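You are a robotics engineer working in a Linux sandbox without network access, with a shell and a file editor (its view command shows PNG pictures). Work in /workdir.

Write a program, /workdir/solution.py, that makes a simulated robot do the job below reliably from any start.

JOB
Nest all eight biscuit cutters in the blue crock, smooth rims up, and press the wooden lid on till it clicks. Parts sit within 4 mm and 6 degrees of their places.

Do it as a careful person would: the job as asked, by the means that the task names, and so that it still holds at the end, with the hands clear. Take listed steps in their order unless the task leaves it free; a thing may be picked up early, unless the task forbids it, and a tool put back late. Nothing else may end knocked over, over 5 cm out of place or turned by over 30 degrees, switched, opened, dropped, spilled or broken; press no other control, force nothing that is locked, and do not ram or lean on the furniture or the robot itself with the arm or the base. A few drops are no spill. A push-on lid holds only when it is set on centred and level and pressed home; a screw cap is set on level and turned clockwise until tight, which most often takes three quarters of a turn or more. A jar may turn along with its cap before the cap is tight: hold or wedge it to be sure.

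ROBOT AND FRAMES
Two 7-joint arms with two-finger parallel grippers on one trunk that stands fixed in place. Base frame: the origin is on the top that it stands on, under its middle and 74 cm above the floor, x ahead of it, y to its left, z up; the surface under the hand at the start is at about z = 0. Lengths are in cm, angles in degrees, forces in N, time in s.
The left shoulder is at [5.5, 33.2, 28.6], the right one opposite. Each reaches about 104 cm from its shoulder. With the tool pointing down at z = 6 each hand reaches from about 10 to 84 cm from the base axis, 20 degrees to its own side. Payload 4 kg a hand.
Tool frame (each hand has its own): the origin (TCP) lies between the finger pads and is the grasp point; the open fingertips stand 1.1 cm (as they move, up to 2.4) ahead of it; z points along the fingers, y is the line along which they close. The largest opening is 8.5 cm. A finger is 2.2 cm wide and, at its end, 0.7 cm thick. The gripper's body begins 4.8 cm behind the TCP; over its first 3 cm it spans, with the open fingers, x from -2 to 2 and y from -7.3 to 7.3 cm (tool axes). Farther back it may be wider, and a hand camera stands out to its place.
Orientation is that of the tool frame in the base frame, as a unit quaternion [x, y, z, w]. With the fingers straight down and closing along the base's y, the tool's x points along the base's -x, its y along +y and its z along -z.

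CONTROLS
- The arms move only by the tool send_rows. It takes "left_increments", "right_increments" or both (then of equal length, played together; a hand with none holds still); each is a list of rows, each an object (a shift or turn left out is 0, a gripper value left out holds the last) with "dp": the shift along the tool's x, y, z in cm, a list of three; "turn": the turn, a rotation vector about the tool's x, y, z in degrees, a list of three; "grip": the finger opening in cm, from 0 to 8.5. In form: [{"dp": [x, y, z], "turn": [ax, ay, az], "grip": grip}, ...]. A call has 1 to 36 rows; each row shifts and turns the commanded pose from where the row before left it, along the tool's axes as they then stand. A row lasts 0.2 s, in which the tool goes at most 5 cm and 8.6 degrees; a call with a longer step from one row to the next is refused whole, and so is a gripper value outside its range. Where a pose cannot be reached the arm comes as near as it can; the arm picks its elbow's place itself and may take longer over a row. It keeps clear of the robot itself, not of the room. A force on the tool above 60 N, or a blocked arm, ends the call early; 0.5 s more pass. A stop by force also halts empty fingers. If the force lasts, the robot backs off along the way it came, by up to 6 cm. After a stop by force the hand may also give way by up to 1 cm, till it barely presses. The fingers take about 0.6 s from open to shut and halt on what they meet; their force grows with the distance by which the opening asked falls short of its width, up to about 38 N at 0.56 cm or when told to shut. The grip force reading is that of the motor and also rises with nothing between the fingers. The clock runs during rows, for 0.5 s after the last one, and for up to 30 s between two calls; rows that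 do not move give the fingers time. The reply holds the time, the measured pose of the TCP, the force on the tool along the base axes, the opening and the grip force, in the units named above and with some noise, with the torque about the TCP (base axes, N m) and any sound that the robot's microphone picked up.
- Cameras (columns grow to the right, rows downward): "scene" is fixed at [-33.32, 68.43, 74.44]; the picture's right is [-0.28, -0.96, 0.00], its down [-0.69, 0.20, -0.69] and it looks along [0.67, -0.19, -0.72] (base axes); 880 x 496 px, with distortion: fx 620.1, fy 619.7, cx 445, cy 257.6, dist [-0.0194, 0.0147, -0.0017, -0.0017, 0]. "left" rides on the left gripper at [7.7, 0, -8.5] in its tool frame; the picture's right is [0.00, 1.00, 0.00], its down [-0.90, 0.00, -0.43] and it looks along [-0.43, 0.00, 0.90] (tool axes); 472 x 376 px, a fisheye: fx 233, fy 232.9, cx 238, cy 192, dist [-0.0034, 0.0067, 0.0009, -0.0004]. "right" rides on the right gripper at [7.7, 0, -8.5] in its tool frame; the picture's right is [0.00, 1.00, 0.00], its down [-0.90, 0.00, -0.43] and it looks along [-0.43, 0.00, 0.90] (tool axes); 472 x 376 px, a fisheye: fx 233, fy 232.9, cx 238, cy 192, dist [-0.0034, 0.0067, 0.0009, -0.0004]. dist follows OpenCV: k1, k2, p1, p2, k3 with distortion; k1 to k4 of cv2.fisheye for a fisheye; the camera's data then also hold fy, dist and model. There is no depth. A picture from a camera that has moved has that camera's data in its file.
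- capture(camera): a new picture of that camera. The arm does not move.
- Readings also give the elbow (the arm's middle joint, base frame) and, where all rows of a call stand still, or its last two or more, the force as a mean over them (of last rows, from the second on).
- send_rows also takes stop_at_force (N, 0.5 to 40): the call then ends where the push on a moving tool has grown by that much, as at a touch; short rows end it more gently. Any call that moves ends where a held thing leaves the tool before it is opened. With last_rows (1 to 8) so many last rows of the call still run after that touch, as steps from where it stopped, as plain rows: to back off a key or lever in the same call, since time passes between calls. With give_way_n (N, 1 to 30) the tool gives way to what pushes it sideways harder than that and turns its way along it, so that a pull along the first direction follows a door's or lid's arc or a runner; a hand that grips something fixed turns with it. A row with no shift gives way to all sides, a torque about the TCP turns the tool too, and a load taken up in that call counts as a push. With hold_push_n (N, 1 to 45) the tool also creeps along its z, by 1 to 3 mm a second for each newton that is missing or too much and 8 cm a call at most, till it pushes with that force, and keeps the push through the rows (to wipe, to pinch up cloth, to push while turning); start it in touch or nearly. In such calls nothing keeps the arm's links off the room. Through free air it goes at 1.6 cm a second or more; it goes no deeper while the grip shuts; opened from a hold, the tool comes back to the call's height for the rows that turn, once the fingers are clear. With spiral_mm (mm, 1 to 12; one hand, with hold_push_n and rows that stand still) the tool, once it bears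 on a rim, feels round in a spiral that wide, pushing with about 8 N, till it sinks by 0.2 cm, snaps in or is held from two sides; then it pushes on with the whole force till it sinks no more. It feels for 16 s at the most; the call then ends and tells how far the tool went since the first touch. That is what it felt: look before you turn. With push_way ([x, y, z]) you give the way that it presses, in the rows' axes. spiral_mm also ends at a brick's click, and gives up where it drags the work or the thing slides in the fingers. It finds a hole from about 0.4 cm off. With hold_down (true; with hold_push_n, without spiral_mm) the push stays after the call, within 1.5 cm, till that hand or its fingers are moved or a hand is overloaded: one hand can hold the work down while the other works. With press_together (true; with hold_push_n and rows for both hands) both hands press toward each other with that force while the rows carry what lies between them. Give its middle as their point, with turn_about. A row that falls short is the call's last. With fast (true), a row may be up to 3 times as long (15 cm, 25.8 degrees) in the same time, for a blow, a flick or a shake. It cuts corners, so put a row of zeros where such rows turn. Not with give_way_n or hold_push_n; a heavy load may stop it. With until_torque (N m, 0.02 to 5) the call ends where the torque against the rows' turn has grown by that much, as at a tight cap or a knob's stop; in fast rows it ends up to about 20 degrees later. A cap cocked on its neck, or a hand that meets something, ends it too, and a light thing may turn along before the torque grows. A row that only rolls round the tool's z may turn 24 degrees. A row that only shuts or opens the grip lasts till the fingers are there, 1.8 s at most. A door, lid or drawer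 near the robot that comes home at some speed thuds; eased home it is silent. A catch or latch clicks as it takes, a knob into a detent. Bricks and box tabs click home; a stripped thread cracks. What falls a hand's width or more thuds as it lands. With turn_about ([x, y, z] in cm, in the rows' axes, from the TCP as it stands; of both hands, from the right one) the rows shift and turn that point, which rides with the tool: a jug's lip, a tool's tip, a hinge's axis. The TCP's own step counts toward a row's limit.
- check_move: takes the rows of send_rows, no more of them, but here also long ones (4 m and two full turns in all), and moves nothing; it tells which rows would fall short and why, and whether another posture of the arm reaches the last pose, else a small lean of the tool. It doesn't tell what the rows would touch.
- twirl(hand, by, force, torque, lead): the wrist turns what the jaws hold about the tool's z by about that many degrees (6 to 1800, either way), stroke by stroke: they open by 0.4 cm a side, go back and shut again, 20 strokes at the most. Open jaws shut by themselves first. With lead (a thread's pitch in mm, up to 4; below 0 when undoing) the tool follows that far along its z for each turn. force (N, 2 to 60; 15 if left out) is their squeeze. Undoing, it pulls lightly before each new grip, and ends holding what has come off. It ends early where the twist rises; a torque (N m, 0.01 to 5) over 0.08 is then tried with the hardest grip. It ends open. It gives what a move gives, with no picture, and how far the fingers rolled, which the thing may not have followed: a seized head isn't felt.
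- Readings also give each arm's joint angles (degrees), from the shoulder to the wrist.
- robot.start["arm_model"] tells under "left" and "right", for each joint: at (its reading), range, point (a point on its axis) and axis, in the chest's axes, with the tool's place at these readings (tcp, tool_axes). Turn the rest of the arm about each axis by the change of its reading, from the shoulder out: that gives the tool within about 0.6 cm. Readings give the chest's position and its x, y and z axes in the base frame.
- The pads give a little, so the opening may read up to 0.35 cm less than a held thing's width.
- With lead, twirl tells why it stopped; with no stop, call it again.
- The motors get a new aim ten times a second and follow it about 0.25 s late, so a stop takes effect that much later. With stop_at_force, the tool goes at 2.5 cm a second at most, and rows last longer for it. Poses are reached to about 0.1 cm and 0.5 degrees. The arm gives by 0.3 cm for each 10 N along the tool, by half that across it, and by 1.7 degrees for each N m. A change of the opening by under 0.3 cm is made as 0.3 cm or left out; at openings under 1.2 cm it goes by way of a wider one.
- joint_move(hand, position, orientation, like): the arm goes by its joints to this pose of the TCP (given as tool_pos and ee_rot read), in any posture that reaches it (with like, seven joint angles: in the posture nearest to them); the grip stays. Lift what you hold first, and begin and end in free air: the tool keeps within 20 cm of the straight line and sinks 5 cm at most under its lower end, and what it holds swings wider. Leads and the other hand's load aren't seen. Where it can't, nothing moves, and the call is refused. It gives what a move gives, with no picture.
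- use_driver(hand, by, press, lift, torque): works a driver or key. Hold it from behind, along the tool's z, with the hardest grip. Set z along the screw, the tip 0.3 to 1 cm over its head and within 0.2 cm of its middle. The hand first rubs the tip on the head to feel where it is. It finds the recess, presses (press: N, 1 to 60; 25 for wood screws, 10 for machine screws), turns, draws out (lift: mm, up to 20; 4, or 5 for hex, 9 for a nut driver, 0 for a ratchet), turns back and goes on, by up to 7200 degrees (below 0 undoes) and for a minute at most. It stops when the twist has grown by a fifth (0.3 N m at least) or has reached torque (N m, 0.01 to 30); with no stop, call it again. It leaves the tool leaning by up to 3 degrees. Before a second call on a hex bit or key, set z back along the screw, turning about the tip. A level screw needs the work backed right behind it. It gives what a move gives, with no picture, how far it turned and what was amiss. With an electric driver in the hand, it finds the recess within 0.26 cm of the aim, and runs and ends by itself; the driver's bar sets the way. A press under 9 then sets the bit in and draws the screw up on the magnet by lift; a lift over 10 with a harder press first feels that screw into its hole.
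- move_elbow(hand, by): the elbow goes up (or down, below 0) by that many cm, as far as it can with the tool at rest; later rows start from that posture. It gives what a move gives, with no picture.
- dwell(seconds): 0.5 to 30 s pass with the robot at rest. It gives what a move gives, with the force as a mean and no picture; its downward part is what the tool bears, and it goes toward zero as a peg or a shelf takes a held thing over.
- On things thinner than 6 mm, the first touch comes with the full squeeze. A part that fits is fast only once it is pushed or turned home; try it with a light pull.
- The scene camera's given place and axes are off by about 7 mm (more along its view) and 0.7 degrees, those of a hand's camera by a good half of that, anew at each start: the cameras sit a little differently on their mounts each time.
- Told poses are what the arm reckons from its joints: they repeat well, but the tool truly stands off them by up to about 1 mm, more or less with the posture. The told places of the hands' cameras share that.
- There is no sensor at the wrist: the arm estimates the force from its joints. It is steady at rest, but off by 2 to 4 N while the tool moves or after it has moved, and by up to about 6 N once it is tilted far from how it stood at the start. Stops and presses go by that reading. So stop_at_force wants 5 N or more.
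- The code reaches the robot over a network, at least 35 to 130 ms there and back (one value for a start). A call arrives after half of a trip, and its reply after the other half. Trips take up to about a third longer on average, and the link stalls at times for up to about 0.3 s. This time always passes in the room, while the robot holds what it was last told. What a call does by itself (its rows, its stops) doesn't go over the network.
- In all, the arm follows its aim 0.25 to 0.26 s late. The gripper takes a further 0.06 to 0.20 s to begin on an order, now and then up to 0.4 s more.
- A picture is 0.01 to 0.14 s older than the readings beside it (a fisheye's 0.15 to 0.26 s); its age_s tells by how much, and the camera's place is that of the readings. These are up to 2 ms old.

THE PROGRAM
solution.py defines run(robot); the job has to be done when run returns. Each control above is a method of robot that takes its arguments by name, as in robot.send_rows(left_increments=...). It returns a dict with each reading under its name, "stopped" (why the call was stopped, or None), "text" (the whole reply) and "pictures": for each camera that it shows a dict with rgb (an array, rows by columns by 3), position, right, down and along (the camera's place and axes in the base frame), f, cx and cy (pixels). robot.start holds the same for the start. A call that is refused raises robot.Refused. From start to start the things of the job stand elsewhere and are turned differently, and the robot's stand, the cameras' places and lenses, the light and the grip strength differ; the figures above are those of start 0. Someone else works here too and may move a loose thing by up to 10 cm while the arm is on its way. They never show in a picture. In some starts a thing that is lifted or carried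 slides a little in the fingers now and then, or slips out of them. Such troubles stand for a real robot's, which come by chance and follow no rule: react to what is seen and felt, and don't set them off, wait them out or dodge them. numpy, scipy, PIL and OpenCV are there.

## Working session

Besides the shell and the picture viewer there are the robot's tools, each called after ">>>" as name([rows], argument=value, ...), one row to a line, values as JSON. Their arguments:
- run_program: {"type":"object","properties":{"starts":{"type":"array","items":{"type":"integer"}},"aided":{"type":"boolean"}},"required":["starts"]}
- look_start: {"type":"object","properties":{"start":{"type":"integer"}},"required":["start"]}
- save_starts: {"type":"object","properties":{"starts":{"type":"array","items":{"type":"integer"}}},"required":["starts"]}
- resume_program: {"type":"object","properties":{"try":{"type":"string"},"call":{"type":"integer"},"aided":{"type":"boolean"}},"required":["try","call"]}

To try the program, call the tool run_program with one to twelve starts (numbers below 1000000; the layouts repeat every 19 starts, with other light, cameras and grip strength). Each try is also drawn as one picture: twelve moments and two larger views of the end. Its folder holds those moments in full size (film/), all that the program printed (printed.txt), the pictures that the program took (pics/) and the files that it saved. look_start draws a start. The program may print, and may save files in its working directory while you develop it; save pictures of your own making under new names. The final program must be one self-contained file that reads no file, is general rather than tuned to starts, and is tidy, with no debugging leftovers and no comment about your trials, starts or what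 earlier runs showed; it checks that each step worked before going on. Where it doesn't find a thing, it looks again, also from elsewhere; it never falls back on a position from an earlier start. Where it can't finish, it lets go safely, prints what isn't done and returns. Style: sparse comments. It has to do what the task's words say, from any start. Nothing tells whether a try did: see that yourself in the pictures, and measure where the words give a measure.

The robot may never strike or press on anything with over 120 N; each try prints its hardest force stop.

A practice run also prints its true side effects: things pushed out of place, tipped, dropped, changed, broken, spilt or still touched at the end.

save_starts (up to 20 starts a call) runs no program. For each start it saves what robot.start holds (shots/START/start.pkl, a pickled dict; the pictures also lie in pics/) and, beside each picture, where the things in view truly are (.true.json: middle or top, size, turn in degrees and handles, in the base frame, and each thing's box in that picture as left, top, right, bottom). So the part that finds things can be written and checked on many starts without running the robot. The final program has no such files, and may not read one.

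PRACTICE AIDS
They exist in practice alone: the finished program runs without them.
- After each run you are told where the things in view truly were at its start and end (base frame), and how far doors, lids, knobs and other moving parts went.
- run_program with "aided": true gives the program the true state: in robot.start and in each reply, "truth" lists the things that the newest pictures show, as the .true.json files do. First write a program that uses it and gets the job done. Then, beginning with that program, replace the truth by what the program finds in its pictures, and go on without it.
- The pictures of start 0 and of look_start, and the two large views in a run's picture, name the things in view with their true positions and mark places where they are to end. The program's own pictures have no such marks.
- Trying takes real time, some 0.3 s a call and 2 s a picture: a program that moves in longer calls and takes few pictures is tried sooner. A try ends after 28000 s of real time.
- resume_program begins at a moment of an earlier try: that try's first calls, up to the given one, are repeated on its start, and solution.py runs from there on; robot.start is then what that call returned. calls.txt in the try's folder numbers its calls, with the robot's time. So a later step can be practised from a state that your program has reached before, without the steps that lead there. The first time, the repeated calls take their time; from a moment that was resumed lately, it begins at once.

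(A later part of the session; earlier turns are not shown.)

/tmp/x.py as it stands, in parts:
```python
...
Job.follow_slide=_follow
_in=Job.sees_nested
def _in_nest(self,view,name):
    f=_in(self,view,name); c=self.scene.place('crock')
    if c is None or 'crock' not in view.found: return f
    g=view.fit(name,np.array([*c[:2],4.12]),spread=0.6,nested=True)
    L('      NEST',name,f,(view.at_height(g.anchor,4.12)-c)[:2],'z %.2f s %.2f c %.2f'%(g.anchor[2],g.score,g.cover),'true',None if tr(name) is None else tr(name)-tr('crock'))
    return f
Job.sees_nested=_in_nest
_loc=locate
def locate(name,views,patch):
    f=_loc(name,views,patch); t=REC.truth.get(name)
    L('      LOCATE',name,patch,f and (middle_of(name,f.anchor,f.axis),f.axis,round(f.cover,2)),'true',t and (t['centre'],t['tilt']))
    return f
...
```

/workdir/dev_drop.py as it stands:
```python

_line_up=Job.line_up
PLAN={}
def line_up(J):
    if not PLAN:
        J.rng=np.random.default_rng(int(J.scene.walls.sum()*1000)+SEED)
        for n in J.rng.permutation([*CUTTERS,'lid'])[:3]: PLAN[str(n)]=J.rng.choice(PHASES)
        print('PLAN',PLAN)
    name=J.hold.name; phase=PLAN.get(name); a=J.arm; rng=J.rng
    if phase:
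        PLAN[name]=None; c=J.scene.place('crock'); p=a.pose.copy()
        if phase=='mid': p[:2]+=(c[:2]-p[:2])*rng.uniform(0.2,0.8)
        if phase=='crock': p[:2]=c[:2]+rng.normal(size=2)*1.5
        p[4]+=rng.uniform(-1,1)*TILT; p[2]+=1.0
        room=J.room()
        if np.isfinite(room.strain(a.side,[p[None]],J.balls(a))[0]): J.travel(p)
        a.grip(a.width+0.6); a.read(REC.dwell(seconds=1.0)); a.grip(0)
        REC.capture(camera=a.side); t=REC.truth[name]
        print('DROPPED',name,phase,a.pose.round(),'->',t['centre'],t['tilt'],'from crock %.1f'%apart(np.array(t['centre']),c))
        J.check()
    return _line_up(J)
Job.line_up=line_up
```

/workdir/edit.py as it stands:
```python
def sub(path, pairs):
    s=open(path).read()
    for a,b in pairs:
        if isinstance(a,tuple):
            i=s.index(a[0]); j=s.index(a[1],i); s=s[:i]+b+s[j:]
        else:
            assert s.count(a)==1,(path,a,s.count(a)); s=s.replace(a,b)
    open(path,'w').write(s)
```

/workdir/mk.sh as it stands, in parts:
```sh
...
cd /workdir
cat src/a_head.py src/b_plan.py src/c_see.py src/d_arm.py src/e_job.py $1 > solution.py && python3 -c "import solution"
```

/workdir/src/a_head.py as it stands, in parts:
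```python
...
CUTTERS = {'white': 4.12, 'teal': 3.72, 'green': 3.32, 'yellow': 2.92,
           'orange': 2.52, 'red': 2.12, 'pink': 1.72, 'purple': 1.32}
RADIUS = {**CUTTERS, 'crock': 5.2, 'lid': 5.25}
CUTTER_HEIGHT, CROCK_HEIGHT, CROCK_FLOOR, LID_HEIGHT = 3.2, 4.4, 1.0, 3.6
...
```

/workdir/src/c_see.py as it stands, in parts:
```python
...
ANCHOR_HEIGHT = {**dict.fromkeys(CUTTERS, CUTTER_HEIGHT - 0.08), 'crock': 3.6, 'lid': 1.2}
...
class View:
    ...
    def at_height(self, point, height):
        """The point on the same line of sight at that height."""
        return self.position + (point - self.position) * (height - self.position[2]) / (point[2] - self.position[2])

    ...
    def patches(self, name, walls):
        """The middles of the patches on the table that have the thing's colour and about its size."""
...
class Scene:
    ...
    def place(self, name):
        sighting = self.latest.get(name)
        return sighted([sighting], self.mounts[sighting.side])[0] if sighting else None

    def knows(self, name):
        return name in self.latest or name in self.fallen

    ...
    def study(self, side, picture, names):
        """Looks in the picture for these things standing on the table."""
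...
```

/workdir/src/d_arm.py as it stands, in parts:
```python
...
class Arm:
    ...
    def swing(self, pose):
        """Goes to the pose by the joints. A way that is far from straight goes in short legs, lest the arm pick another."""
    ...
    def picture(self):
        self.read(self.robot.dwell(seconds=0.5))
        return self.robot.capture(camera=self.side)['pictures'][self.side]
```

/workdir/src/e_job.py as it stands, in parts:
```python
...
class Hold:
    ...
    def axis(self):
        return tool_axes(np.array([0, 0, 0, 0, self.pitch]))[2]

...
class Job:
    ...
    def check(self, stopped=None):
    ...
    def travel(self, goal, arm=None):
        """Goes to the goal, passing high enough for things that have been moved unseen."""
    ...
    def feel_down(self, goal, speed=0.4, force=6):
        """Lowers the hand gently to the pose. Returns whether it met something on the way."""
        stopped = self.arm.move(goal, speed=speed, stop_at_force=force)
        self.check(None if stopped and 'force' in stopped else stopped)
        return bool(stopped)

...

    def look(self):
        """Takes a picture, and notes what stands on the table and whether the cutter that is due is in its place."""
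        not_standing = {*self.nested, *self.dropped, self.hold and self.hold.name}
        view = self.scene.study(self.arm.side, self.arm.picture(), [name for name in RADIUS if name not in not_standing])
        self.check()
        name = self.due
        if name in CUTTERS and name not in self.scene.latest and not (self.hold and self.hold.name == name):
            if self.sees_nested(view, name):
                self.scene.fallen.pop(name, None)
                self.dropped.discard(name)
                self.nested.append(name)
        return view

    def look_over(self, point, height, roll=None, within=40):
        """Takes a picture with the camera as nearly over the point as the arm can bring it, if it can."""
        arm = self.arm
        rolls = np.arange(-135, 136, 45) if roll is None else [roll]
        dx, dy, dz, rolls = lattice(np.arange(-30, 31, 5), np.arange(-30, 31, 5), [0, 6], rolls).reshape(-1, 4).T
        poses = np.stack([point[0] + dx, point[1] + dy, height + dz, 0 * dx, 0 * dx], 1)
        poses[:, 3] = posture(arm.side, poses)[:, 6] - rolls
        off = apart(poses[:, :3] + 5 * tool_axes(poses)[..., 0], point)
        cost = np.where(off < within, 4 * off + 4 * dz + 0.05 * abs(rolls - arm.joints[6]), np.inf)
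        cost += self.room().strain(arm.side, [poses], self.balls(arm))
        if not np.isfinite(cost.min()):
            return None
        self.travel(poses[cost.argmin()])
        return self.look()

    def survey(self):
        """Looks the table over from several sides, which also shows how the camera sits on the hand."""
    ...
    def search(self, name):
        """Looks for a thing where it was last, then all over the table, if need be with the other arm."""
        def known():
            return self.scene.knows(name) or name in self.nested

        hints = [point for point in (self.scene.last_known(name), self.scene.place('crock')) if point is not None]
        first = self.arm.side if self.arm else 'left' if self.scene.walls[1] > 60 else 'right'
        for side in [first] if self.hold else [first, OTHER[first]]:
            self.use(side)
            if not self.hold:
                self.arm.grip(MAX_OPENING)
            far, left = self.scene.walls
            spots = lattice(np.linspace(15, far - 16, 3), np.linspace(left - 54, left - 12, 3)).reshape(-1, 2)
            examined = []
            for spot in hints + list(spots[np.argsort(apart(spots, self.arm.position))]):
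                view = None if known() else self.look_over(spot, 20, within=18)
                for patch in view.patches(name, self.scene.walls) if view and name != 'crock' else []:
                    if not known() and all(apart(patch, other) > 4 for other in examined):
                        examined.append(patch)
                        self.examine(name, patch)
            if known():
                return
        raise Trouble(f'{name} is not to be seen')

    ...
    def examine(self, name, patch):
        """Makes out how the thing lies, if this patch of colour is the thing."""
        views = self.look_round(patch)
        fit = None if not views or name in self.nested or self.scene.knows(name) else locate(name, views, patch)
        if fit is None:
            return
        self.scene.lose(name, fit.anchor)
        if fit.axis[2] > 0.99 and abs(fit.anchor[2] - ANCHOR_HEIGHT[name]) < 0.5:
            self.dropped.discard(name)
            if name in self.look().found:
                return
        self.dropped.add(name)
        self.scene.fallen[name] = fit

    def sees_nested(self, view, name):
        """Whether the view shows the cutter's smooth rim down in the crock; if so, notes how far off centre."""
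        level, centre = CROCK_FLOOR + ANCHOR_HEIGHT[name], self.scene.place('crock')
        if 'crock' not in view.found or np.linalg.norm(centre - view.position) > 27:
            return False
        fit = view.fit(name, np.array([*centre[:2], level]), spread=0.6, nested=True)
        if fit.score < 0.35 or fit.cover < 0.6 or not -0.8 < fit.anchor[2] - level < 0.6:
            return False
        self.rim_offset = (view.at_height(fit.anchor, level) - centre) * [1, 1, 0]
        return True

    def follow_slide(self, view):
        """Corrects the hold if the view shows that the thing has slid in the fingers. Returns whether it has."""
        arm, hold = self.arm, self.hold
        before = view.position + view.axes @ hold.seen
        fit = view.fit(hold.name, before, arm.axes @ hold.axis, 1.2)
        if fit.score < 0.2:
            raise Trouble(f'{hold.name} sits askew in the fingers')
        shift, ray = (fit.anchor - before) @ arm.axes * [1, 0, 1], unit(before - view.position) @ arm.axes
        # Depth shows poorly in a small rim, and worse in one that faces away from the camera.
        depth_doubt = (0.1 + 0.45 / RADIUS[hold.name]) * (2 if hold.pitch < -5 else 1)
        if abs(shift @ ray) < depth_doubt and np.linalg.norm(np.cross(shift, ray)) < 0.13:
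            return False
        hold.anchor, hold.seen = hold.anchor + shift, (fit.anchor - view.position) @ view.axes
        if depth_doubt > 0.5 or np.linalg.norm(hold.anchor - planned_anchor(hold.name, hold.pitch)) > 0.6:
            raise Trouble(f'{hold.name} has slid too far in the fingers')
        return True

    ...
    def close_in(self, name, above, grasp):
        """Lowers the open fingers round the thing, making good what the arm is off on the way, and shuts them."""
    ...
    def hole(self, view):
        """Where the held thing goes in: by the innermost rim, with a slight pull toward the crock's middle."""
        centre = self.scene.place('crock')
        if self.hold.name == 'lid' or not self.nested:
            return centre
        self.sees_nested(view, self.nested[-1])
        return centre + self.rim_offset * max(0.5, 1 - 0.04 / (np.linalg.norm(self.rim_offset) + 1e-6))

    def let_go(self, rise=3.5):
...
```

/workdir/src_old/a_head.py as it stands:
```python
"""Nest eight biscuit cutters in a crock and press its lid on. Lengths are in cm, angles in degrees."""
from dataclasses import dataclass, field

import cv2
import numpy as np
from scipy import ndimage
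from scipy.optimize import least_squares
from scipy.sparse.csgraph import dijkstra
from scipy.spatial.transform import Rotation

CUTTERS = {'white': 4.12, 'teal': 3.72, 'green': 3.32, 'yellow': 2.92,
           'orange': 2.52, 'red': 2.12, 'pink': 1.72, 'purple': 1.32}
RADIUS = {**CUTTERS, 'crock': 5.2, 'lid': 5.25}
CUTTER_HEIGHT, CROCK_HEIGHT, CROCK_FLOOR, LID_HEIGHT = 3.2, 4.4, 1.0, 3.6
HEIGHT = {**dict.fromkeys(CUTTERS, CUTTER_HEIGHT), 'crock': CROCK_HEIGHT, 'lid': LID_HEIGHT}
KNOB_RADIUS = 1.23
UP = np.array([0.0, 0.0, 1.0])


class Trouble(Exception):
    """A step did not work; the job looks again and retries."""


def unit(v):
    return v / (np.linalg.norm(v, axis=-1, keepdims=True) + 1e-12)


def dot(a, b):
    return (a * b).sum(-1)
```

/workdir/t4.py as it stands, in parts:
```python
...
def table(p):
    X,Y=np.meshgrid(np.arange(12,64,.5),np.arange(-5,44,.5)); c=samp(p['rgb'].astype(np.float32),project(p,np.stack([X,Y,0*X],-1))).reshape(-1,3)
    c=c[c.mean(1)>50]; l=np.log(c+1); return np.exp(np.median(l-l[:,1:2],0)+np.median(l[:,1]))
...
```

```bash
cd /workdir; cat > seg.sh <<'E'
#!/bin/sh
# seg.sh RUN FROM TO [WIDTH]
awk -v a=$2 -v b=$3 '$1~/^[0-9]+$/{n=$1} n>=a&&n<=b' runs/$1/dev.txt | sed 's/travel.swing.joint_move/JM/; s/close_in.feel_down.move/CI/; s/ \[[-0-9. ]*\] \[[0-9. ]*\] \([a-z]\)/ \1/' | cut -c1-${4:-170}
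E
chmod +x seg.sh; python3 - <<'E'
from edit import sub
sub('src/e_job.py',[
(("    def look(self):","    def look_over("),'''    def look(self):
        """Takes a picture, and notes what stands on the table."""
        not_standing = {*self.nested, *self.dropped, self.hold and self.hold.name}
        view = self.scene.study(self.arm.side, self.arm.picture(), [name for name in RADIUS if name not in not_standing])
        self.check()
        return view

'''),
('''                view = None if known() else self.look_over(spot, 20, within=18)
                for patch in view.patches(name, self.scene.walls) if view and name != 'crock' else []:
''','''                view = None if known() else self.look_over(spot, 20, within=18)
                if not view or name == 'crock':
                    continue
                in_crock = [] if self.nested_rim(view, name) is None else [self.scene.place('crock')]
                for patch in in_crock + view.patches(name, self.scene.walls):
'''),
('''        fit = None if not views or name in self.nested or self.scene.knows(name) else locate(name, views, patch)
''','''        if len(views) < 2 or self.scene.knows(name) or self.confirm_nested(name, views):
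            return
        fit = locate(name, views, patch)
'''),
("        if fit.axis[2] > 0.99 and abs(fit.anchor[2] - ANCHOR_HEIGHT[name]) < 0.5:","        if fit.axis[2] == 1:"),
(("    def sees_nested(","    def follow_slide("),'''    def nested_rim(self, view, name):
        """How far off the crock's middle the view shows the cutter's smooth rim down in it; None if it does not."""
        level, centre = CROCK_FLOOR + ANCHOR_HEIGHT[name], self.scene.place('crock')
        if name not in CUTTERS or 'crock' not in view.found or np.linalg.norm(centre - view.position) > 28:
            return None
        fit = view.fit(name, np.array([*centre[:2], level]), spread=0.6, nested=True)
        if fit.score < 0.35 or fit.cover < 0.6 or not -0.8 < fit.anchor[2] - level < 0.6:
            return None
        return (view.at_height(fit.anchor, level) - centre) * [1, 1, 0]

    def confirm_nested(self, name, views):
        """Counts the cutter as nested if most of the views show its rim at one place."""
        offsets = [offset for offset in (self.nested_rim(view, name) for view in views) if offset is not None]
        if len(offsets) > len(views) / 2 and np.ptp(offsets, 0).max() < 0.25:
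            self.nested.append(name)
            self.rim_offset = np.mean(offsets, 0)
        return name in self.nested

'''),
('''        self.sees_nested(view, self.nested[-1])
        return centre + self.rim_offset * max(0.5, 1 - 0.04 / (np.linalg.norm(self.rim_offset) + 1e-6))
''','''        offset = self.nested_rim(view, self.nested[-1])
        offset = self.rim_offset if offset is None else offset
        return centre + offset * max(0.5, 1 - 0.04 / (np.linalg.norm(offset) + 1e-6))
'''),
('''        self.look()
        if name not in self.nested:
''','''        if not self.confirm_nested(name, [self.look()]):
'''),
])
sub('dev_log.py',[("_in=Job.sees_nested","_in=Job.nested_rim"),("Job.sees_nested=_in_nest","Job.nested_rim=_in_nest"),("if c is None or 'crock' not in view.found: return f","if c is None or name=='lid' or 'crock' not in view.found: return f"),("name,f,(view","name,f is not None,(view")])
E
(cat dev_log.py dev_drop.py; echo "SEED=1; TILT=6; PHASES=['crock','crock','mid']") > /tmp/x.py; ./mk.sh /tmp/x.py
```

```text
(no output)
```

>>> run_program(starts=[2,10,13,14,17], aided=true)

```text
start 2: the program ran to its end; ended at 637 s after 425 calls; force stops 0; side effects: none; picture: runs/017_start2/film.png
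truly, at the start (base frame, cm): stoneware crock middle [43.7, 26.5, 2.2], turned 11.0 degrees; white biscuit cutter middle [57.8, 38.3, 1.6], turned -71.0 degrees; teal biscuit cutter middle [45.5, 41.1, 1.6], turned -158.0 degrees; green biscuit cutter middle [35.6, 12.6, 1.6], turned 129.0 degrees; yellow biscuit cutter middle [42.7, 51.5, 1.6], turned 103.0 degrees; orange biscuit cutter middle [25.9, 18.4, 1.6], turned 25.0 degrees; red biscuit cutter middle [19.2, 49.4, 1.6], turned -163.0 degrees; pink biscuit cutter middle [16.6, 34.7, 1.6], turned -36.0 degrees; purple biscuit cutter middle [34.2, 24.1, 1.6], turned 78.0 degrees; wooden lid middle [60.1, 21.0, 1.8], turned 180.0 degrees; gingerbread door gable middle [42.4, -8.8, 5.2], turned -90.0 degrees; gingerbread side wall middle [38.6, -8.8, 3.6], turned -90.0 degrees; gingerbread side wall middle [34.8, -8.8, 3.6], turned -90.0 degrees; gingerbread back gable middle [46.2, -8.8, 5.2], turned -90.0 degrees; wall biscuit holder middle [40.5, -8.8, 0.9], turned -90.0 degrees; gingerbread roof panel middle [27.0, -8.8, 1.1], turned 0.0 degrees
truly, at the end (base frame, cm): stoneware crock middle [45.1, 25.5, 2.2], turned 7.0 degrees; wooden lid middle [45.1, 25.5, 5.4], turned 178.0 degrees; striped candy stick middle [24.0, -31.0, 1.2], turned 0.0 degrees; gingerbread side wall middle [34.8, -8.8, 3.6], turned -90.0 degrees; slate platter middle [37.0, -31.0, 1.2], turned -90.0 degrees; stick rest middle [24.0, -31.0, 0.6], turned -90.0 degrees; gingerbread door gable middle [42.4, -8.8, 5.2], turned -90.0 degrees; gingerbread side wall middle [38.6, -8.8, 3.6], turned -90.0 degrees; gingerbread back gable middle [46.2, -8.8, 5.2], turned -90.0 degrees; gingerbread roof panel middle [27.0, -8.8,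 1.1], turned 0.0 degrees; orange lollipop middle [34.8, -50.2, 3.4], turned -90.0 degrees; wall biscuit holder middle [40.5, -8.8, 0.9], turned -90.0 degrees; gingerbread leaflet middle [63.4, -31.0, 13.3], turned -90.0 degrees
27 PLAN {'teal': np.str_('crock'), 'lid': np.str_('crock'), 'pink': np.str_('crock')}
60 DROPPED teal crock [44. 27. 10. 60.  3.] -> [45.4, 25.4, 2.6] 0 from crock 2.0
60 Trying again: teal slipped out of the fingers
246 DROPPED pink crock [ 17.  34.  10. 322.  30.] -> [16.7, 34.6, 1.6] 0 from crock 29.9
246 Trying again: pink slipped out of the fingers
353 DROPPED lid crock [ 45.  25.  11. 165.  -1.] -> [44.5, 25.0, 5.9] 8 from crock 0.8
353 Trying again: lid slipped out of the fingers
425 All eight cutters are nested and the lid has clicked home.

start 10: the program ran to its end; ended at 625 s after 425 calls; force stops 0; side effects: none; picture: runs/017_start10/film.png
truly, at the start (base frame, cm): stoneware crock middle [20.6, 35.7, 2.2], turned -1.0 degrees; white biscuit cutter middle [45.0, 23.6, 1.6], turned -102.0 degrees; teal biscuit cutter middle [43.0, 37.7, 1.6], turned 89.0 degrees; green biscuit cutter middle [39.2, 9.6, 1.6], turned 52.0 degrees; yellow biscuit cutter middle [24.3, 18.9, 1.6], turned -127.0 degrees; orange biscuit cutter middle [27.2, -2.4, 1.6], turned 42.0 degrees; red biscuit cutter middle [33.7, 21.2, 1.6], turned 88.0 degrees; pink biscuit cutter middle [18.5, 7.3, 1.6], turned -178.0 degrees; purple biscuit cutter middle [28.4, 27.0, 1.6], turned 113.0 degrees; wooden lid middle [52.0, 3.9, 1.8], turned -170.0 degrees; gingerbread door gable middle [42.4, -13.8, 5.2], turned -90.0 degrees; gingerbread side wall middle [38.6, -13.8, 3.6], turned -90.0 degrees; gingerbread side wall middle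 [34.8, -13.8, 3.6], turned -90.0 degrees; gingerbread back gable middle [46.2, -13.8, 5.2], turned -90.0 degrees; wall biscuit holder middle [40.5, -13.8, 0.9], turned -90.0 degrees; gingerbread roof panel middle [27.0, -13.8, 1.1], turned 0.0 degrees
truly, at the end (base frame, cm): stoneware crock middle [20.6, 35.7, 2.2], turned -1.0 degrees; white biscuit cutter middle [20.7, 35.7, 2.6], turned -71.0 degrees; teal biscuit cutter middle [20.6, 35.8, 2.6], turned 150.0 degrees; green biscuit cutter middle [20.6, 35.8, 2.6], turned 47.0 degrees; yellow biscuit cutter middle [20.6, 35.7, 2.6], turned -129.0 degrees; orange biscuit cutter middle [20.6, 35.6, 2.6], turned -161.0 degrees; red biscuit cutter middle [20.6, 35.6, 2.6], turned -134.0 degrees; pink biscuit cutter middle [20.6, 35.7, 2.6], turned -177.0 degrees; purple biscuit cutter middle [20.6, 35.7, 2.6], turned 112.0 degrees; wooden lid middle [20.6, 35.7, 5.4], turned -169.0 degrees
29 PLAN {'teal': np.str_('crock'), 'orange': np.str_('crock'), 'red': np.str_('crock')}
61 DROPPED teal crock [ 43.  38.   9. 262.  20.] -> [42.4, 38.2, 1.6] 0 from crock 22.3
61 Trying again: teal slipped out of the fingers
182 DROPPED orange crock [ 27.  -2.  10. 112.  10.] -> [30.5, -0.9, 2.5] 90 from crock 37.8
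182 Trying again: orange slipped out of the fingers
269 Trying again: the fingers missed red
293 DROPPED red crock [ 39.  24.  10. 285.   0.] -> [39.5, 24.0, 1.6] 0 from crock 22.2
293 Trying again: red slipped out of the fingers
425 All eight cutters are nested and the lid has clicked home.

start 13: the program ran to its end; ended at 971 s after 612 calls; force stops 0; side effects: none; picture: runs/017_start13/film.png
truly, at the start (base frame, cm): stoneware crock middle [33.7, 41.5, 2.2], turned -93.0 degrees; white biscuit cutter middle [52.5, 39.1, 1.6], turned 38.0 degrees; teal biscuit cutter middle [42.8, 56.1, 1.6], turned 107.0 degrees; green biscuit cutter middle [35.4, 14.4, 1.6], turned -56.0 degrees; yellow biscuit cutter middle [24.9, 52.7, 1.6], turned 102.0 degrees; orange biscuit cutter middle [30.6, 30.4, 1.6], turned -178.0 degrees; red biscuit cutter middle [18.6, 39.7, 1.6], turned 109.0 degrees; pink biscuit cutter middle [11.7, 47.2, 1.6], turned 63.0 degrees; purple biscuit cutter middle [25.2, 13.4, 1.6], turned 6.0 degrees; wooden lid middle [50.0, 17.3, 1.8], turned 0.0 degrees; gingerbread door gable middle [42.4, 1.2, 5.2], turned -90.0 degrees; gingerbread side wall middle [38.6, 1.2, 3.6], turned -90.0 degrees; gingerbread side wall middle [34.8, 1.2, 3.6], turned -90.0 degrees; gingerbread back gable middle [46.2, 1.2, 5.2], turned -90.0 degrees; wall biscuit holder middle [40.5, 1.2, 0.9], turned -90.0 degrees; gingerbread roof panel middle [27.0, 1.2, 1.1], turned 0.0 degrees
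truly, at the end (base frame, cm): stoneware crock middle [33.8, 41.5, 2.2], turned -93.0 degrees; wooden lid middle [33.8, 41.5, 5.4], turned -2.0 degrees; orange lollipop middle [34.8, -40.2, 3.4], turned -90.0 degrees; gingerbread side wall middle [34.8, 1.2, 3.6], turned -90.0 degrees; striped candy stick middle [24.0, -21.0, 1.2], turned 0.0 degrees; gingerbread side wall middle [38.6, 1.2, 3.6], turned -90.0 degrees; gingerbread door gable middle [42.4, 1.2, 5.2], turned -90.0 degrees; slate platter middle [37.0, -21.0, 1.2], turned -90.0 degrees; stick rest middle [24.0, -21.0, 0.6], turned -90.0 degrees; wall biscuit holder middle [40.5, 1.2, 0.9], turned -90.0 degrees; gingerbread back gable middle [46.2, 1.2, 5.2], turned -90.0 degrees; gingerbread roof panel middle [27.0, 1.2, 1.1], turned 0.0 degrees; gingerbread roof panel middle [27.0, -43.2, 1.1], turned 0.0 degrees; garden biscuit holder middle [40.5, -43.2, 1.2], turned -90.0 degrees; gingerbread leaflet middle [63.4, -21.0, 13.3], turned -90.0 degrees
29 PLAN {'purple': np.str_('mid'), 'red': np.str_('mid'), 'lid': np.str_('mid')}
102 Trying again: green slipped out of the fingers
222 DROPPED red mid [ 22.  40.  11. 225. -36.] -> [24.2, 39.9, 2.1] 90 from crock 9.6
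222 Trying again: red slipped out of the fingers
343 Trying again: pink slipped out of the fingers
473 DROPPED purple mid [31. 33. 11. 82. -7.] -> [31.3, 33.1, 1.6] 0 from crock 8.7
473 Trying again: purple slipped out of the fingers
530 Trying again: lid slipped out of the fingers
566 DROPPED lid mid [46. 25. 11. 82. -2.] -> [45.7, 25.6, 1.8] 0 from crock 19.9
566 Trying again: lid slipped out of the fingers
612 All eight cutters are nested and the lid has clicked home.

start 14: the program ran to its end; ended at 845 s after 496 calls; force stops 0; side effects: none; picture: runs/017_start14/film.png
truly, at the start (base frame, cm): stoneware crock middle [33.8, 18.3, 2.2], turned -73.0 degrees; white biscuit cutter middle [54.6, 31.8, 1.6], turned 85.0 degrees; teal biscuit cutter middle [39.7, 34.4, 1.6], turned -85.0 degrees; green biscuit cutter middle [49.9, -3.0, 1.6], turned -75.0 degrees; yellow biscuit cutter middle [29.5, 34.1, 1.6], turned -175.0 degrees; orange biscuit cutter middle [25.8, -6.1, 1.6], turned -79.0 degrees; red biscuit cutter middle [20.1, 38.8, 1.6], turned -85.0 degrees; pink biscuit cutter middle [40.1, 4.8, 1.6], turned -80.0 degrees; purple biscuit cutter middle [10.0, 21.4, 1.6], turned -81.0 degrees; wooden lid middle [59.9, 12.1, 1.8], turned 77.0 degrees; gingerbread door gable middle [42.4, -18.8, 5.2], turned -90.0 degrees; gingerbread side wall middle [38.6, -18.8, 3.6], turned -90.0 degrees; gingerbread side wall middle [34.8, -18.8, 3.6], turned -90.0 degrees; gingerbread back gable middle [46.2, -18.8, 5.2], turned -90.0 degrees; wall biscuit holder middle [40.5, -18.8, 0.9], turned -90.0 degrees; gingerbread roof panel middle [27.0, -18.8, 1.1], turned 0.0 degrees
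truly, at the end (base frame, cm): stoneware crock middle [33.8, 18.3, 2.2], turned -73.0 degrees; white biscuit cutter middle [33.9, 18.2, 2.6], turned 56.0 degrees; teal biscuit cutter middle [33.8, 18.2, 2.6], turned -40.0 degrees; green biscuit cutter middle [33.8, 18.2, 2.6], turned -75.0 degrees; yellow biscuit cutter middle [33.8, 18.3, 2.6], turned -170.0 degrees; orange biscuit cutter middle [33.7, 18.2, 2.6], turned 167.0 degrees; red biscuit cutter middle [33.8, 18.1, 2.6], turned -79.0 degrees; pink biscuit cutter middle [33.9, 18.2, 2.6], turned -68.0 degrees; purple biscuit cutter middle [33.8, 18.1, 2.6], turned -83.0 degrees; wooden lid middle [33.8, 18.3, 5.4], turned 77.0 degrees; gingerbread side wall middle [34.8, -18.8, 3.6], turned -90.0 degrees; gingerbread side wall middle [38.6, -18.8, 3.6], turned -90.0 degrees; gingerbread door gable middle [42.4, -18.8, 5.2], turned -90.0 degrees; wall biscuit holder middle [40.5, -18.8, 0.9], turned -90.0 degrees; gingerbread back gable middle [46.2, -18.8, 5.2], turned -90.0 degrees; gingerbread roof panel middle [27.0, -18.8, 1.1], turned 0.0 degrees
31 PLAN {'teal': np.str_('crock'), 'yellow': np.str_('crock'), 'orange': np.str_('crock')}
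64 DROPPED teal crock [ 34.  21.  10. 232.  15.] -> [35.0, 25.9, 3.7] 90 from crock 7.7
64 Trying again: teal slipped out of the fingers
215 DROPPED yellow crock [ 31.  19.  10. 165.  -4.] -> [31.0, 19.4, 6.0] 8 from crock 3.0
215 Trying again: yellow slipped out of the fingers
303 DROPPED orange crock [ 34.  17.  10. 128.  -5.] -> [33.7, 18.5, 4.9] 34 from crock 0.2
303 Trying again: orange slipped out of the fingers
496 All eight cutters are nested and the lid has clicked home.

start 17: the program ran to its end; ended at 724 s after 473 calls; force stops 0; side effects: none; picture: runs/017_start17/film.png
truly, at the start (base frame, cm): stoneware crock middle [37.7, 20.2, 2.2], turned -110.0 degrees; white biscuit cutter middle [58.4, 30.9, 1.6], turned 145.0 degrees; teal biscuit cutter middle [31.9, 36.8, 1.6], turned 122.0 degrees; green biscuit cutter middle [25.0, 14.7, 1.6], turned -9.0 degrees; yellow biscuit cutter middle [16.1, 23.8, 1.6], turned -70.0 degrees; orange biscuit cutter middle [25.7, 25.6, 1.6], turned 64.0 degrees; red biscuit cutter middle [30.5, -1.2, 1.6], turned -3.0 degrees; pink biscuit cutter middle [25.0, 7.0, 1.6], turned -15.0 degrees; purple biscuit cutter middle [16.1, 3.7, 1.6], turned 12.0 degrees; wooden lid middle [54.9, 4.7, 1.8], turned -102.0 degrees; gingerbread door gable middle [42.4, -18.8, 5.2], turned -90.0 degrees; gingerbread side wall middle [38.6, -18.8, 3.6], turned -90.0 degrees; gingerbread side wall middle [34.8, -18.8, 3.6], turned -90.0 degrees; gingerbread back gable middle [46.2, -18.8, 5.2], turned -90.0 degrees; wall biscuit holder middle [40.5, -18.8, 0.9], turned -90.0 degrees; gingerbread roof panel middle [27.0, -18.8, 1.1], turned 0.0 degrees
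truly, at the end (base frame, cm): stoneware crock middle [40.4, 17.8, 2.2], turned -94.0 degrees; white biscuit cutter middle [40.3, 17.8, 2.6], turned 170.0 degrees; teal biscuit cutter middle [40.3, 17.9, 2.6], turned 136.0 degrees; green biscuit cutter middle [40.4, 17.8, 2.6], turned -10.0 degrees; yellow biscuit cutter middle [40.5, 17.8, 2.6], turned -68.0 degrees; orange biscuit cutter middle [40.5, 17.8, 2.6], turned 65.0 degrees; red biscuit cutter middle [40.5, 17.8, 2.6], turned -9.0 degrees; pink biscuit cutter middle [40.5, 17.8, 2.6], turned -16.0 degrees; purple biscuit cutter middle [40.3, 17.8, 2.6], turned -143.0 degrees; wooden lid middle [40.4, 17.8, 5.4], turned -103.0 degrees; gingerbread door gable middle [42.4, -18.8, 5.2], turned -90.0 degrees; gingerbread side wall middle [38.6, -18.8, 3.6], turned -90.0 degrees; gingerbread back gable middle [46.2, -18.8, 5.2], turned -90.0 degrees; gingerbread side wall middle [34.8, -18.8, 3.6], turned -90.0 degrees; wall biscuit holder middle [40.5, -18.8, 0.9], turned -90.0 degrees; gingerbread roof panel middle [27.0, -18.8, 1.1], turned 0.0 degrees
31 PLAN {'teal': np.str_('crock'), 'white': np.str_('crock'), 'purple': np.str_('mid')}
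36 DROPPED white crock [ 38.  22.  10. 202.  31.] -> [39.4, 18.2, 6.5] 8 from crock 2.7
36 Trying again: white slipped out of the fingers
70 DROPPED teal crock [ 39.  20.  10. 218.   8.] -> [40.9, 16.9, 6.7] 4 from crock 2.3
70 Trying again: teal slipped out of the fingers
242 Trying again: red slipped out of the fingers
334 DROPPED purple mid [ 22.   7.  11. 315.  -1.] -> [29.6, 5.6, 1.6] 180 from crock 16.1
334 Trying again: purple slipped out of the fingers
473 All eight cutters are nested and the lid has clicked home.
```

```bash
cd /workdir; ls; wc -l src/*.py; cat mk.sh; cat seg.sh; ls runs | tail -30
```

```text
dev_aided.py
dev_drop.py
dev_flip.py
dev_j.py
dev_log.py
dev_ref.py
dev_slip.py
devlib.py
edit.py
ev.py
held.pkl
jm.pkl
lay.py
layouts.py
mk.sh
pics
pl.sh
reg.py
replay.py
rows.pkl
runs
seg.sh
shots
solution.py
src
src_old
src_v1
start0
t1.py
t10.py
t11.py
t12.py
t13.py
t14.py
t15.py
t16.py
t17.py
t18.py
t19.py
t2.py
t20.py
t21.py
t22.py
t23.py
t24.py
t25.py
t26.py
t27.py
t28.py
t29.py
t3.py
t30.py
t31.py
t4.py
t5.py
t6.py
t7.py
t8.py
t9.py
t_fk.py
t_kin.py
t_show.py
t_show2.py
tl.py
tw.pkl
v
vlib.py
   52 src/a_head.py
  198 src/b_plan.py
  389 src/c_see.py
   95 src/d_arm.py
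  589 src/e_job.py
 1323 total
#!/bin/sh
cd /workdir
cat src/a_head.py src/b_plan.py src/c_see.py src/d_arm.py src/e_job.py $1 > solution.py && python3 -c "import solution"
#!/bin/sh
# seg.sh RUN FROM TO [WIDTH]
awk -v a=$2 -v b=$3 '$1~/^[0-9]+$/{n=$1} n>=a&&n<=b' runs/$1/dev.txt | sed 's/travel.swing.joint_move/JM/; s/close_in.feel_down.move/CI/; s/ \[[-0-9. ]*\] \[[0-9. ]*\] \([a-z]\)/ \1/' | cut -c1-${4:-170}
010_start32
010_start41
010_start49
010_start52
011_start60
011_start61
012_start3
012_start7
013_start7
014_start11
014_start12
014_start16
014_start4
014_start6
014_start9
015_start16
015_start29
015_start32
015_start41
015_start49
015_start52
016_start0
016_start3
016_start5
016_start8
017_start10
017_start13
017_start14
017_start17
017_start2
```

```bash
cd /workdir; cat src/a_head.py src/b_plan.py
```

```text
"""Nest eight biscuit cutters in a crock and press its lid on. Lengths are in cm, angles in degrees."""
import itertools
from contextlib import suppress
from dataclasses import dataclass

import cv2
import numpy as np
from scipy import ndimage
from scipy.optimize import least_squares
from scipy.sparse.csgraph import dijkstra
from scipy.spatial.transform import Rotation

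CUTTERS = {'white': 4.12, 'teal': 3.72, 'green': 3.32, 'yellow': 2.92,
           'orange': 2.52, 'red': 2.12, 'pink': 1.72, 'purple': 1.32}
RADIUS = {**CUTTERS, 'crock': 5.2, 'lid': 5.25}
CUTTER_HEIGHT, CROCK_HEIGHT, CROCK_FLOOR, LID_HEIGHT = 3.2, 4.4, 1.0, 3.6
HEIGHT = {**dict.fromkeys(CUTTERS, CUTTER_HEIGHT), 'crock': CROCK_HEIGHT, 'lid': LID_HEIGHT}
KNOB_RADIUS = 1.23
UP = np.array([0.0, 0.0, 1.0])


class Trouble(Exception):
    """A step did not work; the job looks again and retries."""


def unit(v):
    return v / (np.linalg.norm(v, axis=-1, keepdims=True) + 1e-12)


def dot(a, b):
    return (a * b).sum(-1)


def ramp(x, low, high):
    return np.clip((x - low) / (high - low), 0, 1)


def lattice(*axes):
    return np.stack(np.meshgrid(*axes, indexing='ij'), -1)


def ring(axis, count):
    """Unit vectors all round each axis."""
    first = unit(np.cross(axis, [0.6, 0.7, 0.39]))[..., None, :]
    angles = np.linspace(0, 2 * np.pi, count, endpoint=False)[:, None]
    return np.cos(angles) * first + np.sin(angles) * np.cross(axis[..., None, :], first)


def apart(a, b):
    """Distance in plan."""
    return np.linalg.norm(a[..., :2] - b[..., :2], axis=-1)


# ---------------------------------------------------------------- arm geometry
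# A pose is (x, y, z, yaw, pitch): the fingers always close along a level line.

SIGN = {'left': 1, 'right': -1}
OTHER = {'left': 'right', 'right': 'left'}
UPPER_ARM, FOREARM, WRIST_TO_TCP, ELBOW_OFFSET = 42.1, 31.4, 31.0, 1.2
MAX_OPENING = 8.5
MAST = (np.array([0.0, 0, 8]), np.array([-20.0, 0, 92]), 4.0)


def shoulder(side):
    return np.array([6.0, 33.0 * SIGN[side], 28.6])


def tool_axes(pose):
    yaw, pitch = np.radians(pose[..., 3]), np.radians(pose[..., 4])
    cy, sy, cp, sp = np.cos(yaw), np.sin(yaw), np.cos(pitch), np.sin(pitch)
    return np.stack([np.stack([-cp * cy, -cp * sy, sp], -1), np.stack([-sy, cy, 0 * cy], -1),
                     np.stack([-sp * cy, -sp * sy, -cp], -1)], -1)


def raised(pose, dz):
    return pose + np.array([0, 0, dz, 0, 0])


def pose_at(side, point, in_tool, yaw, pitch):
    """Poses that bring the tool point in_tool to the base point."""
    yaw, pitch = np.broadcast_arrays(np.asarray(yaw, float), np.asarray(pitch, float))
    pose = np.zeros(yaw.shape + (5,))
    pose[..., 3], pose[..., 4] = yaw, pitch
    pose[..., :3] = point - np.einsum('...ij,...j->...i', tool_axes(pose), np.asarray(in_tool, float))
    return unwound(side, pose)


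def unwound(side, pose, roll=0.0):
    """The same poses, with whole turns added to the yaw so that the last joint is nearest to roll."""
    pose = np.array(pose, float)
    pose[..., 3] += 360 * np.round((posture(side, pose)[..., 6] - roll) / 360)
    return pose


def posture(side, pose):
    """Joint angles, in the left arm's senses, with the elbow straight up."""
    axes = tool_axes(pose)
    along = axes[..., 2]
    wrist = pose[..., :3] - WRIST_TO_TCP * along
    reach = wrist - shoulder(side)
    span = np.linalg.norm(reach, axis=-1)
    out = unit(reach * [1, 1, 0])
    bend = np.arccos(np.clip((span ** 2 - UPPER_ARM ** 2 - FOREARM ** 2) / (2 * UPPER_ARM * FOREARM), -1, 1))
    lift = np.arcsin(reach[..., 2] / span) + np.arctan2(FOREARM * np.sin(bend), UPPER_ARM + FOREARM * np.cos(bend))
    elbow = shoulder(side) + UPPER_ARM * (np.cos(lift)[..., None] * out + np.sin(lift)[..., None] * UP)
    fore = unit(wrist - elbow)
    normal, hinge = np.cross(UP, out), unit(np.cross(fore, along))
    joints = np.stack([-np.arctan2(out[..., 1], out[..., 0]), np.pi / 2 - lift, 0 * lift, bend,
                       np.arctan2(dot(np.cross(normal, hinge), fore), dot(normal, hinge)),
                       np.arccos(np.clip(dot(fore, along), -1, 1)),
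                       np.arctan2(dot(np.cross(-hinge, axes[..., 1]), along), dot(-hinge, axes[..., 1]))], -1)
    joints = np.degrees(joints)
    joints[..., 6] += 360 * np.round((180 - joints[..., 0] - pose[..., 3] - joints[..., 6]) / 360)
    return joints


def forward(side, joints):
    """Tool axes, TCP, wrist and elbow at these joint angles."""
    upper = Rotation.from_euler('ZY', joints[..., :2] * [-1, 1], degrees=True)
    fore = upper * Rotation.from_euler('ZY', joints[..., 2:4], degrees=True)
    axes = (fore * Rotation.from_euler('ZYZ', joints[..., 4:] + [0, 0, 180], degrees=True)).as_matrix()
    elbow = shoulder(side) + upper.apply([0, ELBOW_OFFSET, UPPER_ARM])
    wrist = elbow + fore.apply([0, -ELBOW_OFFSET, FOREARM])
    return axes, wrist + WRIST_TO_TCP * axes[..., 2], wrist, elbow


def joint_slack(joints):
    """Degrees left before a joint limit or a singular posture is too near."""
    return np.min([joints[..., 3] - 22, 2 * (140 - joints[..., 3]), 110 - abs(joints[..., 4]),
                   joints[..., 5] - 16, 109 - joints[..., 5], 163 - abs(joints[..., 6]),
                   130 - abs(joints[..., 0])], axis=0)


def fingertip(width):
    """How far the fingertips stand ahead of the TCP at this opening."""
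    return np.sqrt(5.72 ** 2 - (width / 2 - 0.49) ** 2) - 3.26


def hand_balls(width):
    """The hand's outline in the tool frame, as rows of x, y, z and radius."""
    half, tip = width / 2, fingertip(width)
    side = [(x, half + y, tip - back, 0) for x in (-1.1, 0, 1.1)
            for y, back in ((0, 0), (0.75, 0), (1.1, 1), (1.5, 2), (0, 2))]
    side += [(x, half + y, tip - 3.3, 0) for x in (-2, 0, 2) for y in (1.5, 3.1)]
    side += [(0, half + 1.4, tip - 5.2, 2), (0, 5, -6.5, 2.1), (0, 4.6, -8, 2.1), (0, 1.5, -6.8, 2.1),
             (-5.7, 2.2, -7, 0), (-5.7, 2.2, -12.5, 0), (-3.5, 2.2, -7, 0),
             (6.2, 2.8, -14.5, 2.3), (10.2, 1.6, -9.3, 0), (8.8, 1.6, -7, 0), (6.2, 1.6, -8.2, 0), (7.5, 1.6, -11.2, 0)]
    middle = [(0, 0, -z, 4.0) for z in (11, 14, 18, 22)] + [(0, 0, -27, 5.2), (0, 0, -WRIST_TO_TCP, 6.0), (-5.7, 0, -7, 0)]
    return np.array(side + [(x, -y, z, r) for x, y, z, r in side] + middle, float)


def segment_distance(points, a, b):
    t = np.clip(dot(points - a, b - a) / (dot(b - a, b - a) + 1e-9), 0, 1)
    return np.linalg.norm(points - a - t[..., None] * (b - a), axis=-1)


MAP_X, MAP_Y, MAP_Z = np.arange(-10.0, 90), np.arange(-50.0, 100), np.arange(0, 42, 2.0)


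@dataclass
class Room:
    """What the arms have to keep clear of."""
    far_wall: float
    left_wall: float
    clutter: np.ndarray  # the distance to it from each cell of the map
    cylinders: dict
    limbs: dict
    shunned: list
    floor: float = -0.5

    def clutter_distance(self, points):
        cells = (points - [MAP_X[0], MAP_Y[0], 0]) / [1, 1, MAP_Z[1]]
        return ndimage.map_coordinates(self.clutter, np.moveaxis(cells, -1, 0), order=1, mode='nearest')

    def clearance(self, side, joints, balls, skip=()):
        axes, tcp, wrist, elbow = forward(side, joints)
        hand = tcp[:, None] + balls[:, :3] @ axes.transpose(0, 2, 1)
        share = np.linspace(0, 0.8, 5)[None, :, None]
        points = np.concatenate([hand, elbow[:, None] * (1 - share) + wrist[:, None] * share,
                                 elbow[:, None] * (1 - share[:, 1:4]) + shoulder(side) * share[:, 1:4]], 1)
        radii = np.concatenate([balls[:, 3], [7.5, 6.5, 5.5, 5, 5, 6, 5.5, 5.5]])
        gaps = np.min([self.far_wall - points[..., 0], self.left_wall - points[..., 1], points[..., 2] - self.floor,
                       self.clutter_distance(points)], 0)
        for a, b, r in [MAST, *self.limbs.get(OTHER[side], ())]:
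            gaps = np.minimum(gaps, segment_distance(points, a, b) - r)
        near = np.min([np.linalg.norm(hand - shoulder(s), axis=-1) - 7.5 for s in SIGN], 0)
        stand = [(0, 0, 8.0, 11.0)] + [(*shoulder(s)[:2], 5.0, 36.0) for s in SIGN]
        for x, y, r, top in stand + [c for name, c in self.cylinders.items() if name not in skip]:
            near = np.minimum(near, np.maximum(np.hypot(hand[..., 0] - x, hand[..., 1] - y) - r, hand[..., 2] - top))
        return np.minimum((gaps - radii).min(1), (near - balls[:, 3]).min(1))

    def admits(self, side, stages, balls, skip=()):
        return self.clearance(side, posture(side, np.array(stages)), balls, skip).min() > 0

    def strain(self, side, stages, balls, skip=()):
        """How awkward each candidate is over all its stages; infinite where it won't do."""
        joints = [posture(side, poses) for poses in stages]
        slack = np.min([joint_slack(q) for q in joints], 0)
        for q, goal in itertools.product(joints, self.shunned):
            slack[abs(q - goal).max(1) < 10] = 0
        strain = np.full(len(slack), np.inf)
        able = np.flatnonzero(slack > 0)
        if len(able):
            gap = np.min([self.clearance(side, q[able], balls, skip) for q in joints], 0)
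            strain[able] = 20 * np.maximum(2.5 - gap, 0) ** 2 + 0.1 * np.maximum(15 - slack[able], 0) ** 2
            strain[able[gap < 0.4]] = np.inf
        return strain

    def route(self, side, start, start_pose, goal_pose, balls):
        """Poses along a clear way through joint space, found on a random road map."""
        weights = np.array([0.8, 0.8, 0.4, 0.6, 0.3, 0.5, 0.15])
        ends = np.array([start, posture(side, goal_pose)])
        gap, slack = self.clearance(side, ends, balls), joint_slack(ends)

        def free(joints):
            from_ends = np.linalg.norm((joints[:, None] - ends) * weights, axis=-1)
            return ((self.clearance(side, joints, balls) >= np.minimum(1.2, (gap - 0.15 + 0.04 * from_ends).min(1)))
                    & (joint_slack(joints) >= min(0, slack.min()) - 2))

        def edge_free(a, b):
            return free(np.linspace(a, b, int(np.linalg.norm((b - a) * weights)) + 2)).all()

        if edge_free(*ends):
            return [goal_pose]
        rng = np.random.default_rng(0)
        for spread in (0.5, 1.0, 2.0):
            share = rng.uniform(-0.2, 1.2, (1500, 1)).clip(0, 1)
            share = np.where(rng.random((1500, 5)) < 0.5, share, rng.random((1500, 5)).round())
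            poses = start_pose + share * (goal_pose - start_pose) + rng.normal(size=(1500, 5)) * spread * [9, 9, 5, 35, 12]
            poses[:, 2] = np.maximum(poses[:, 2], min(start_pose[2], goal_pose[2]))
            poses[:, 4] = poses[:, 4].clip(min(start_pose[4], goal_pose[4], -25), max(start_pose[4], goal_pose[4], 30))
            poses = np.vstack([start_pose, goal_pose, poses[free(posture(side, poses))][:130]])
            nodes = np.vstack([start, posture(side, poses[1:])])
            lengths = np.linalg.norm((nodes[:, None] - nodes) * weights, axis=-1) + 8
            passed = set()
            for _ in range(400):
                cost, before = dijkstra(lengths ** 1.1, indices=1, return_predecessors=True)
                if not np.isfinite(cost[0]):
                    break
                way = [0]
                while way[-1] != 1:
                    way.append(before[way[-1]])
                for i, j in zip(way, way[1:]):
                    if (i, j) not in passed and not edge_free(nodes[i], nodes[j]):
                        lengths[i, j] = lengths[j, i] = 0
                        break
                    passed.add((i, j))
                else:
                    return list(poses[way[1:]])
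        raise Trouble(f'no clear way for the {side} arm')
```

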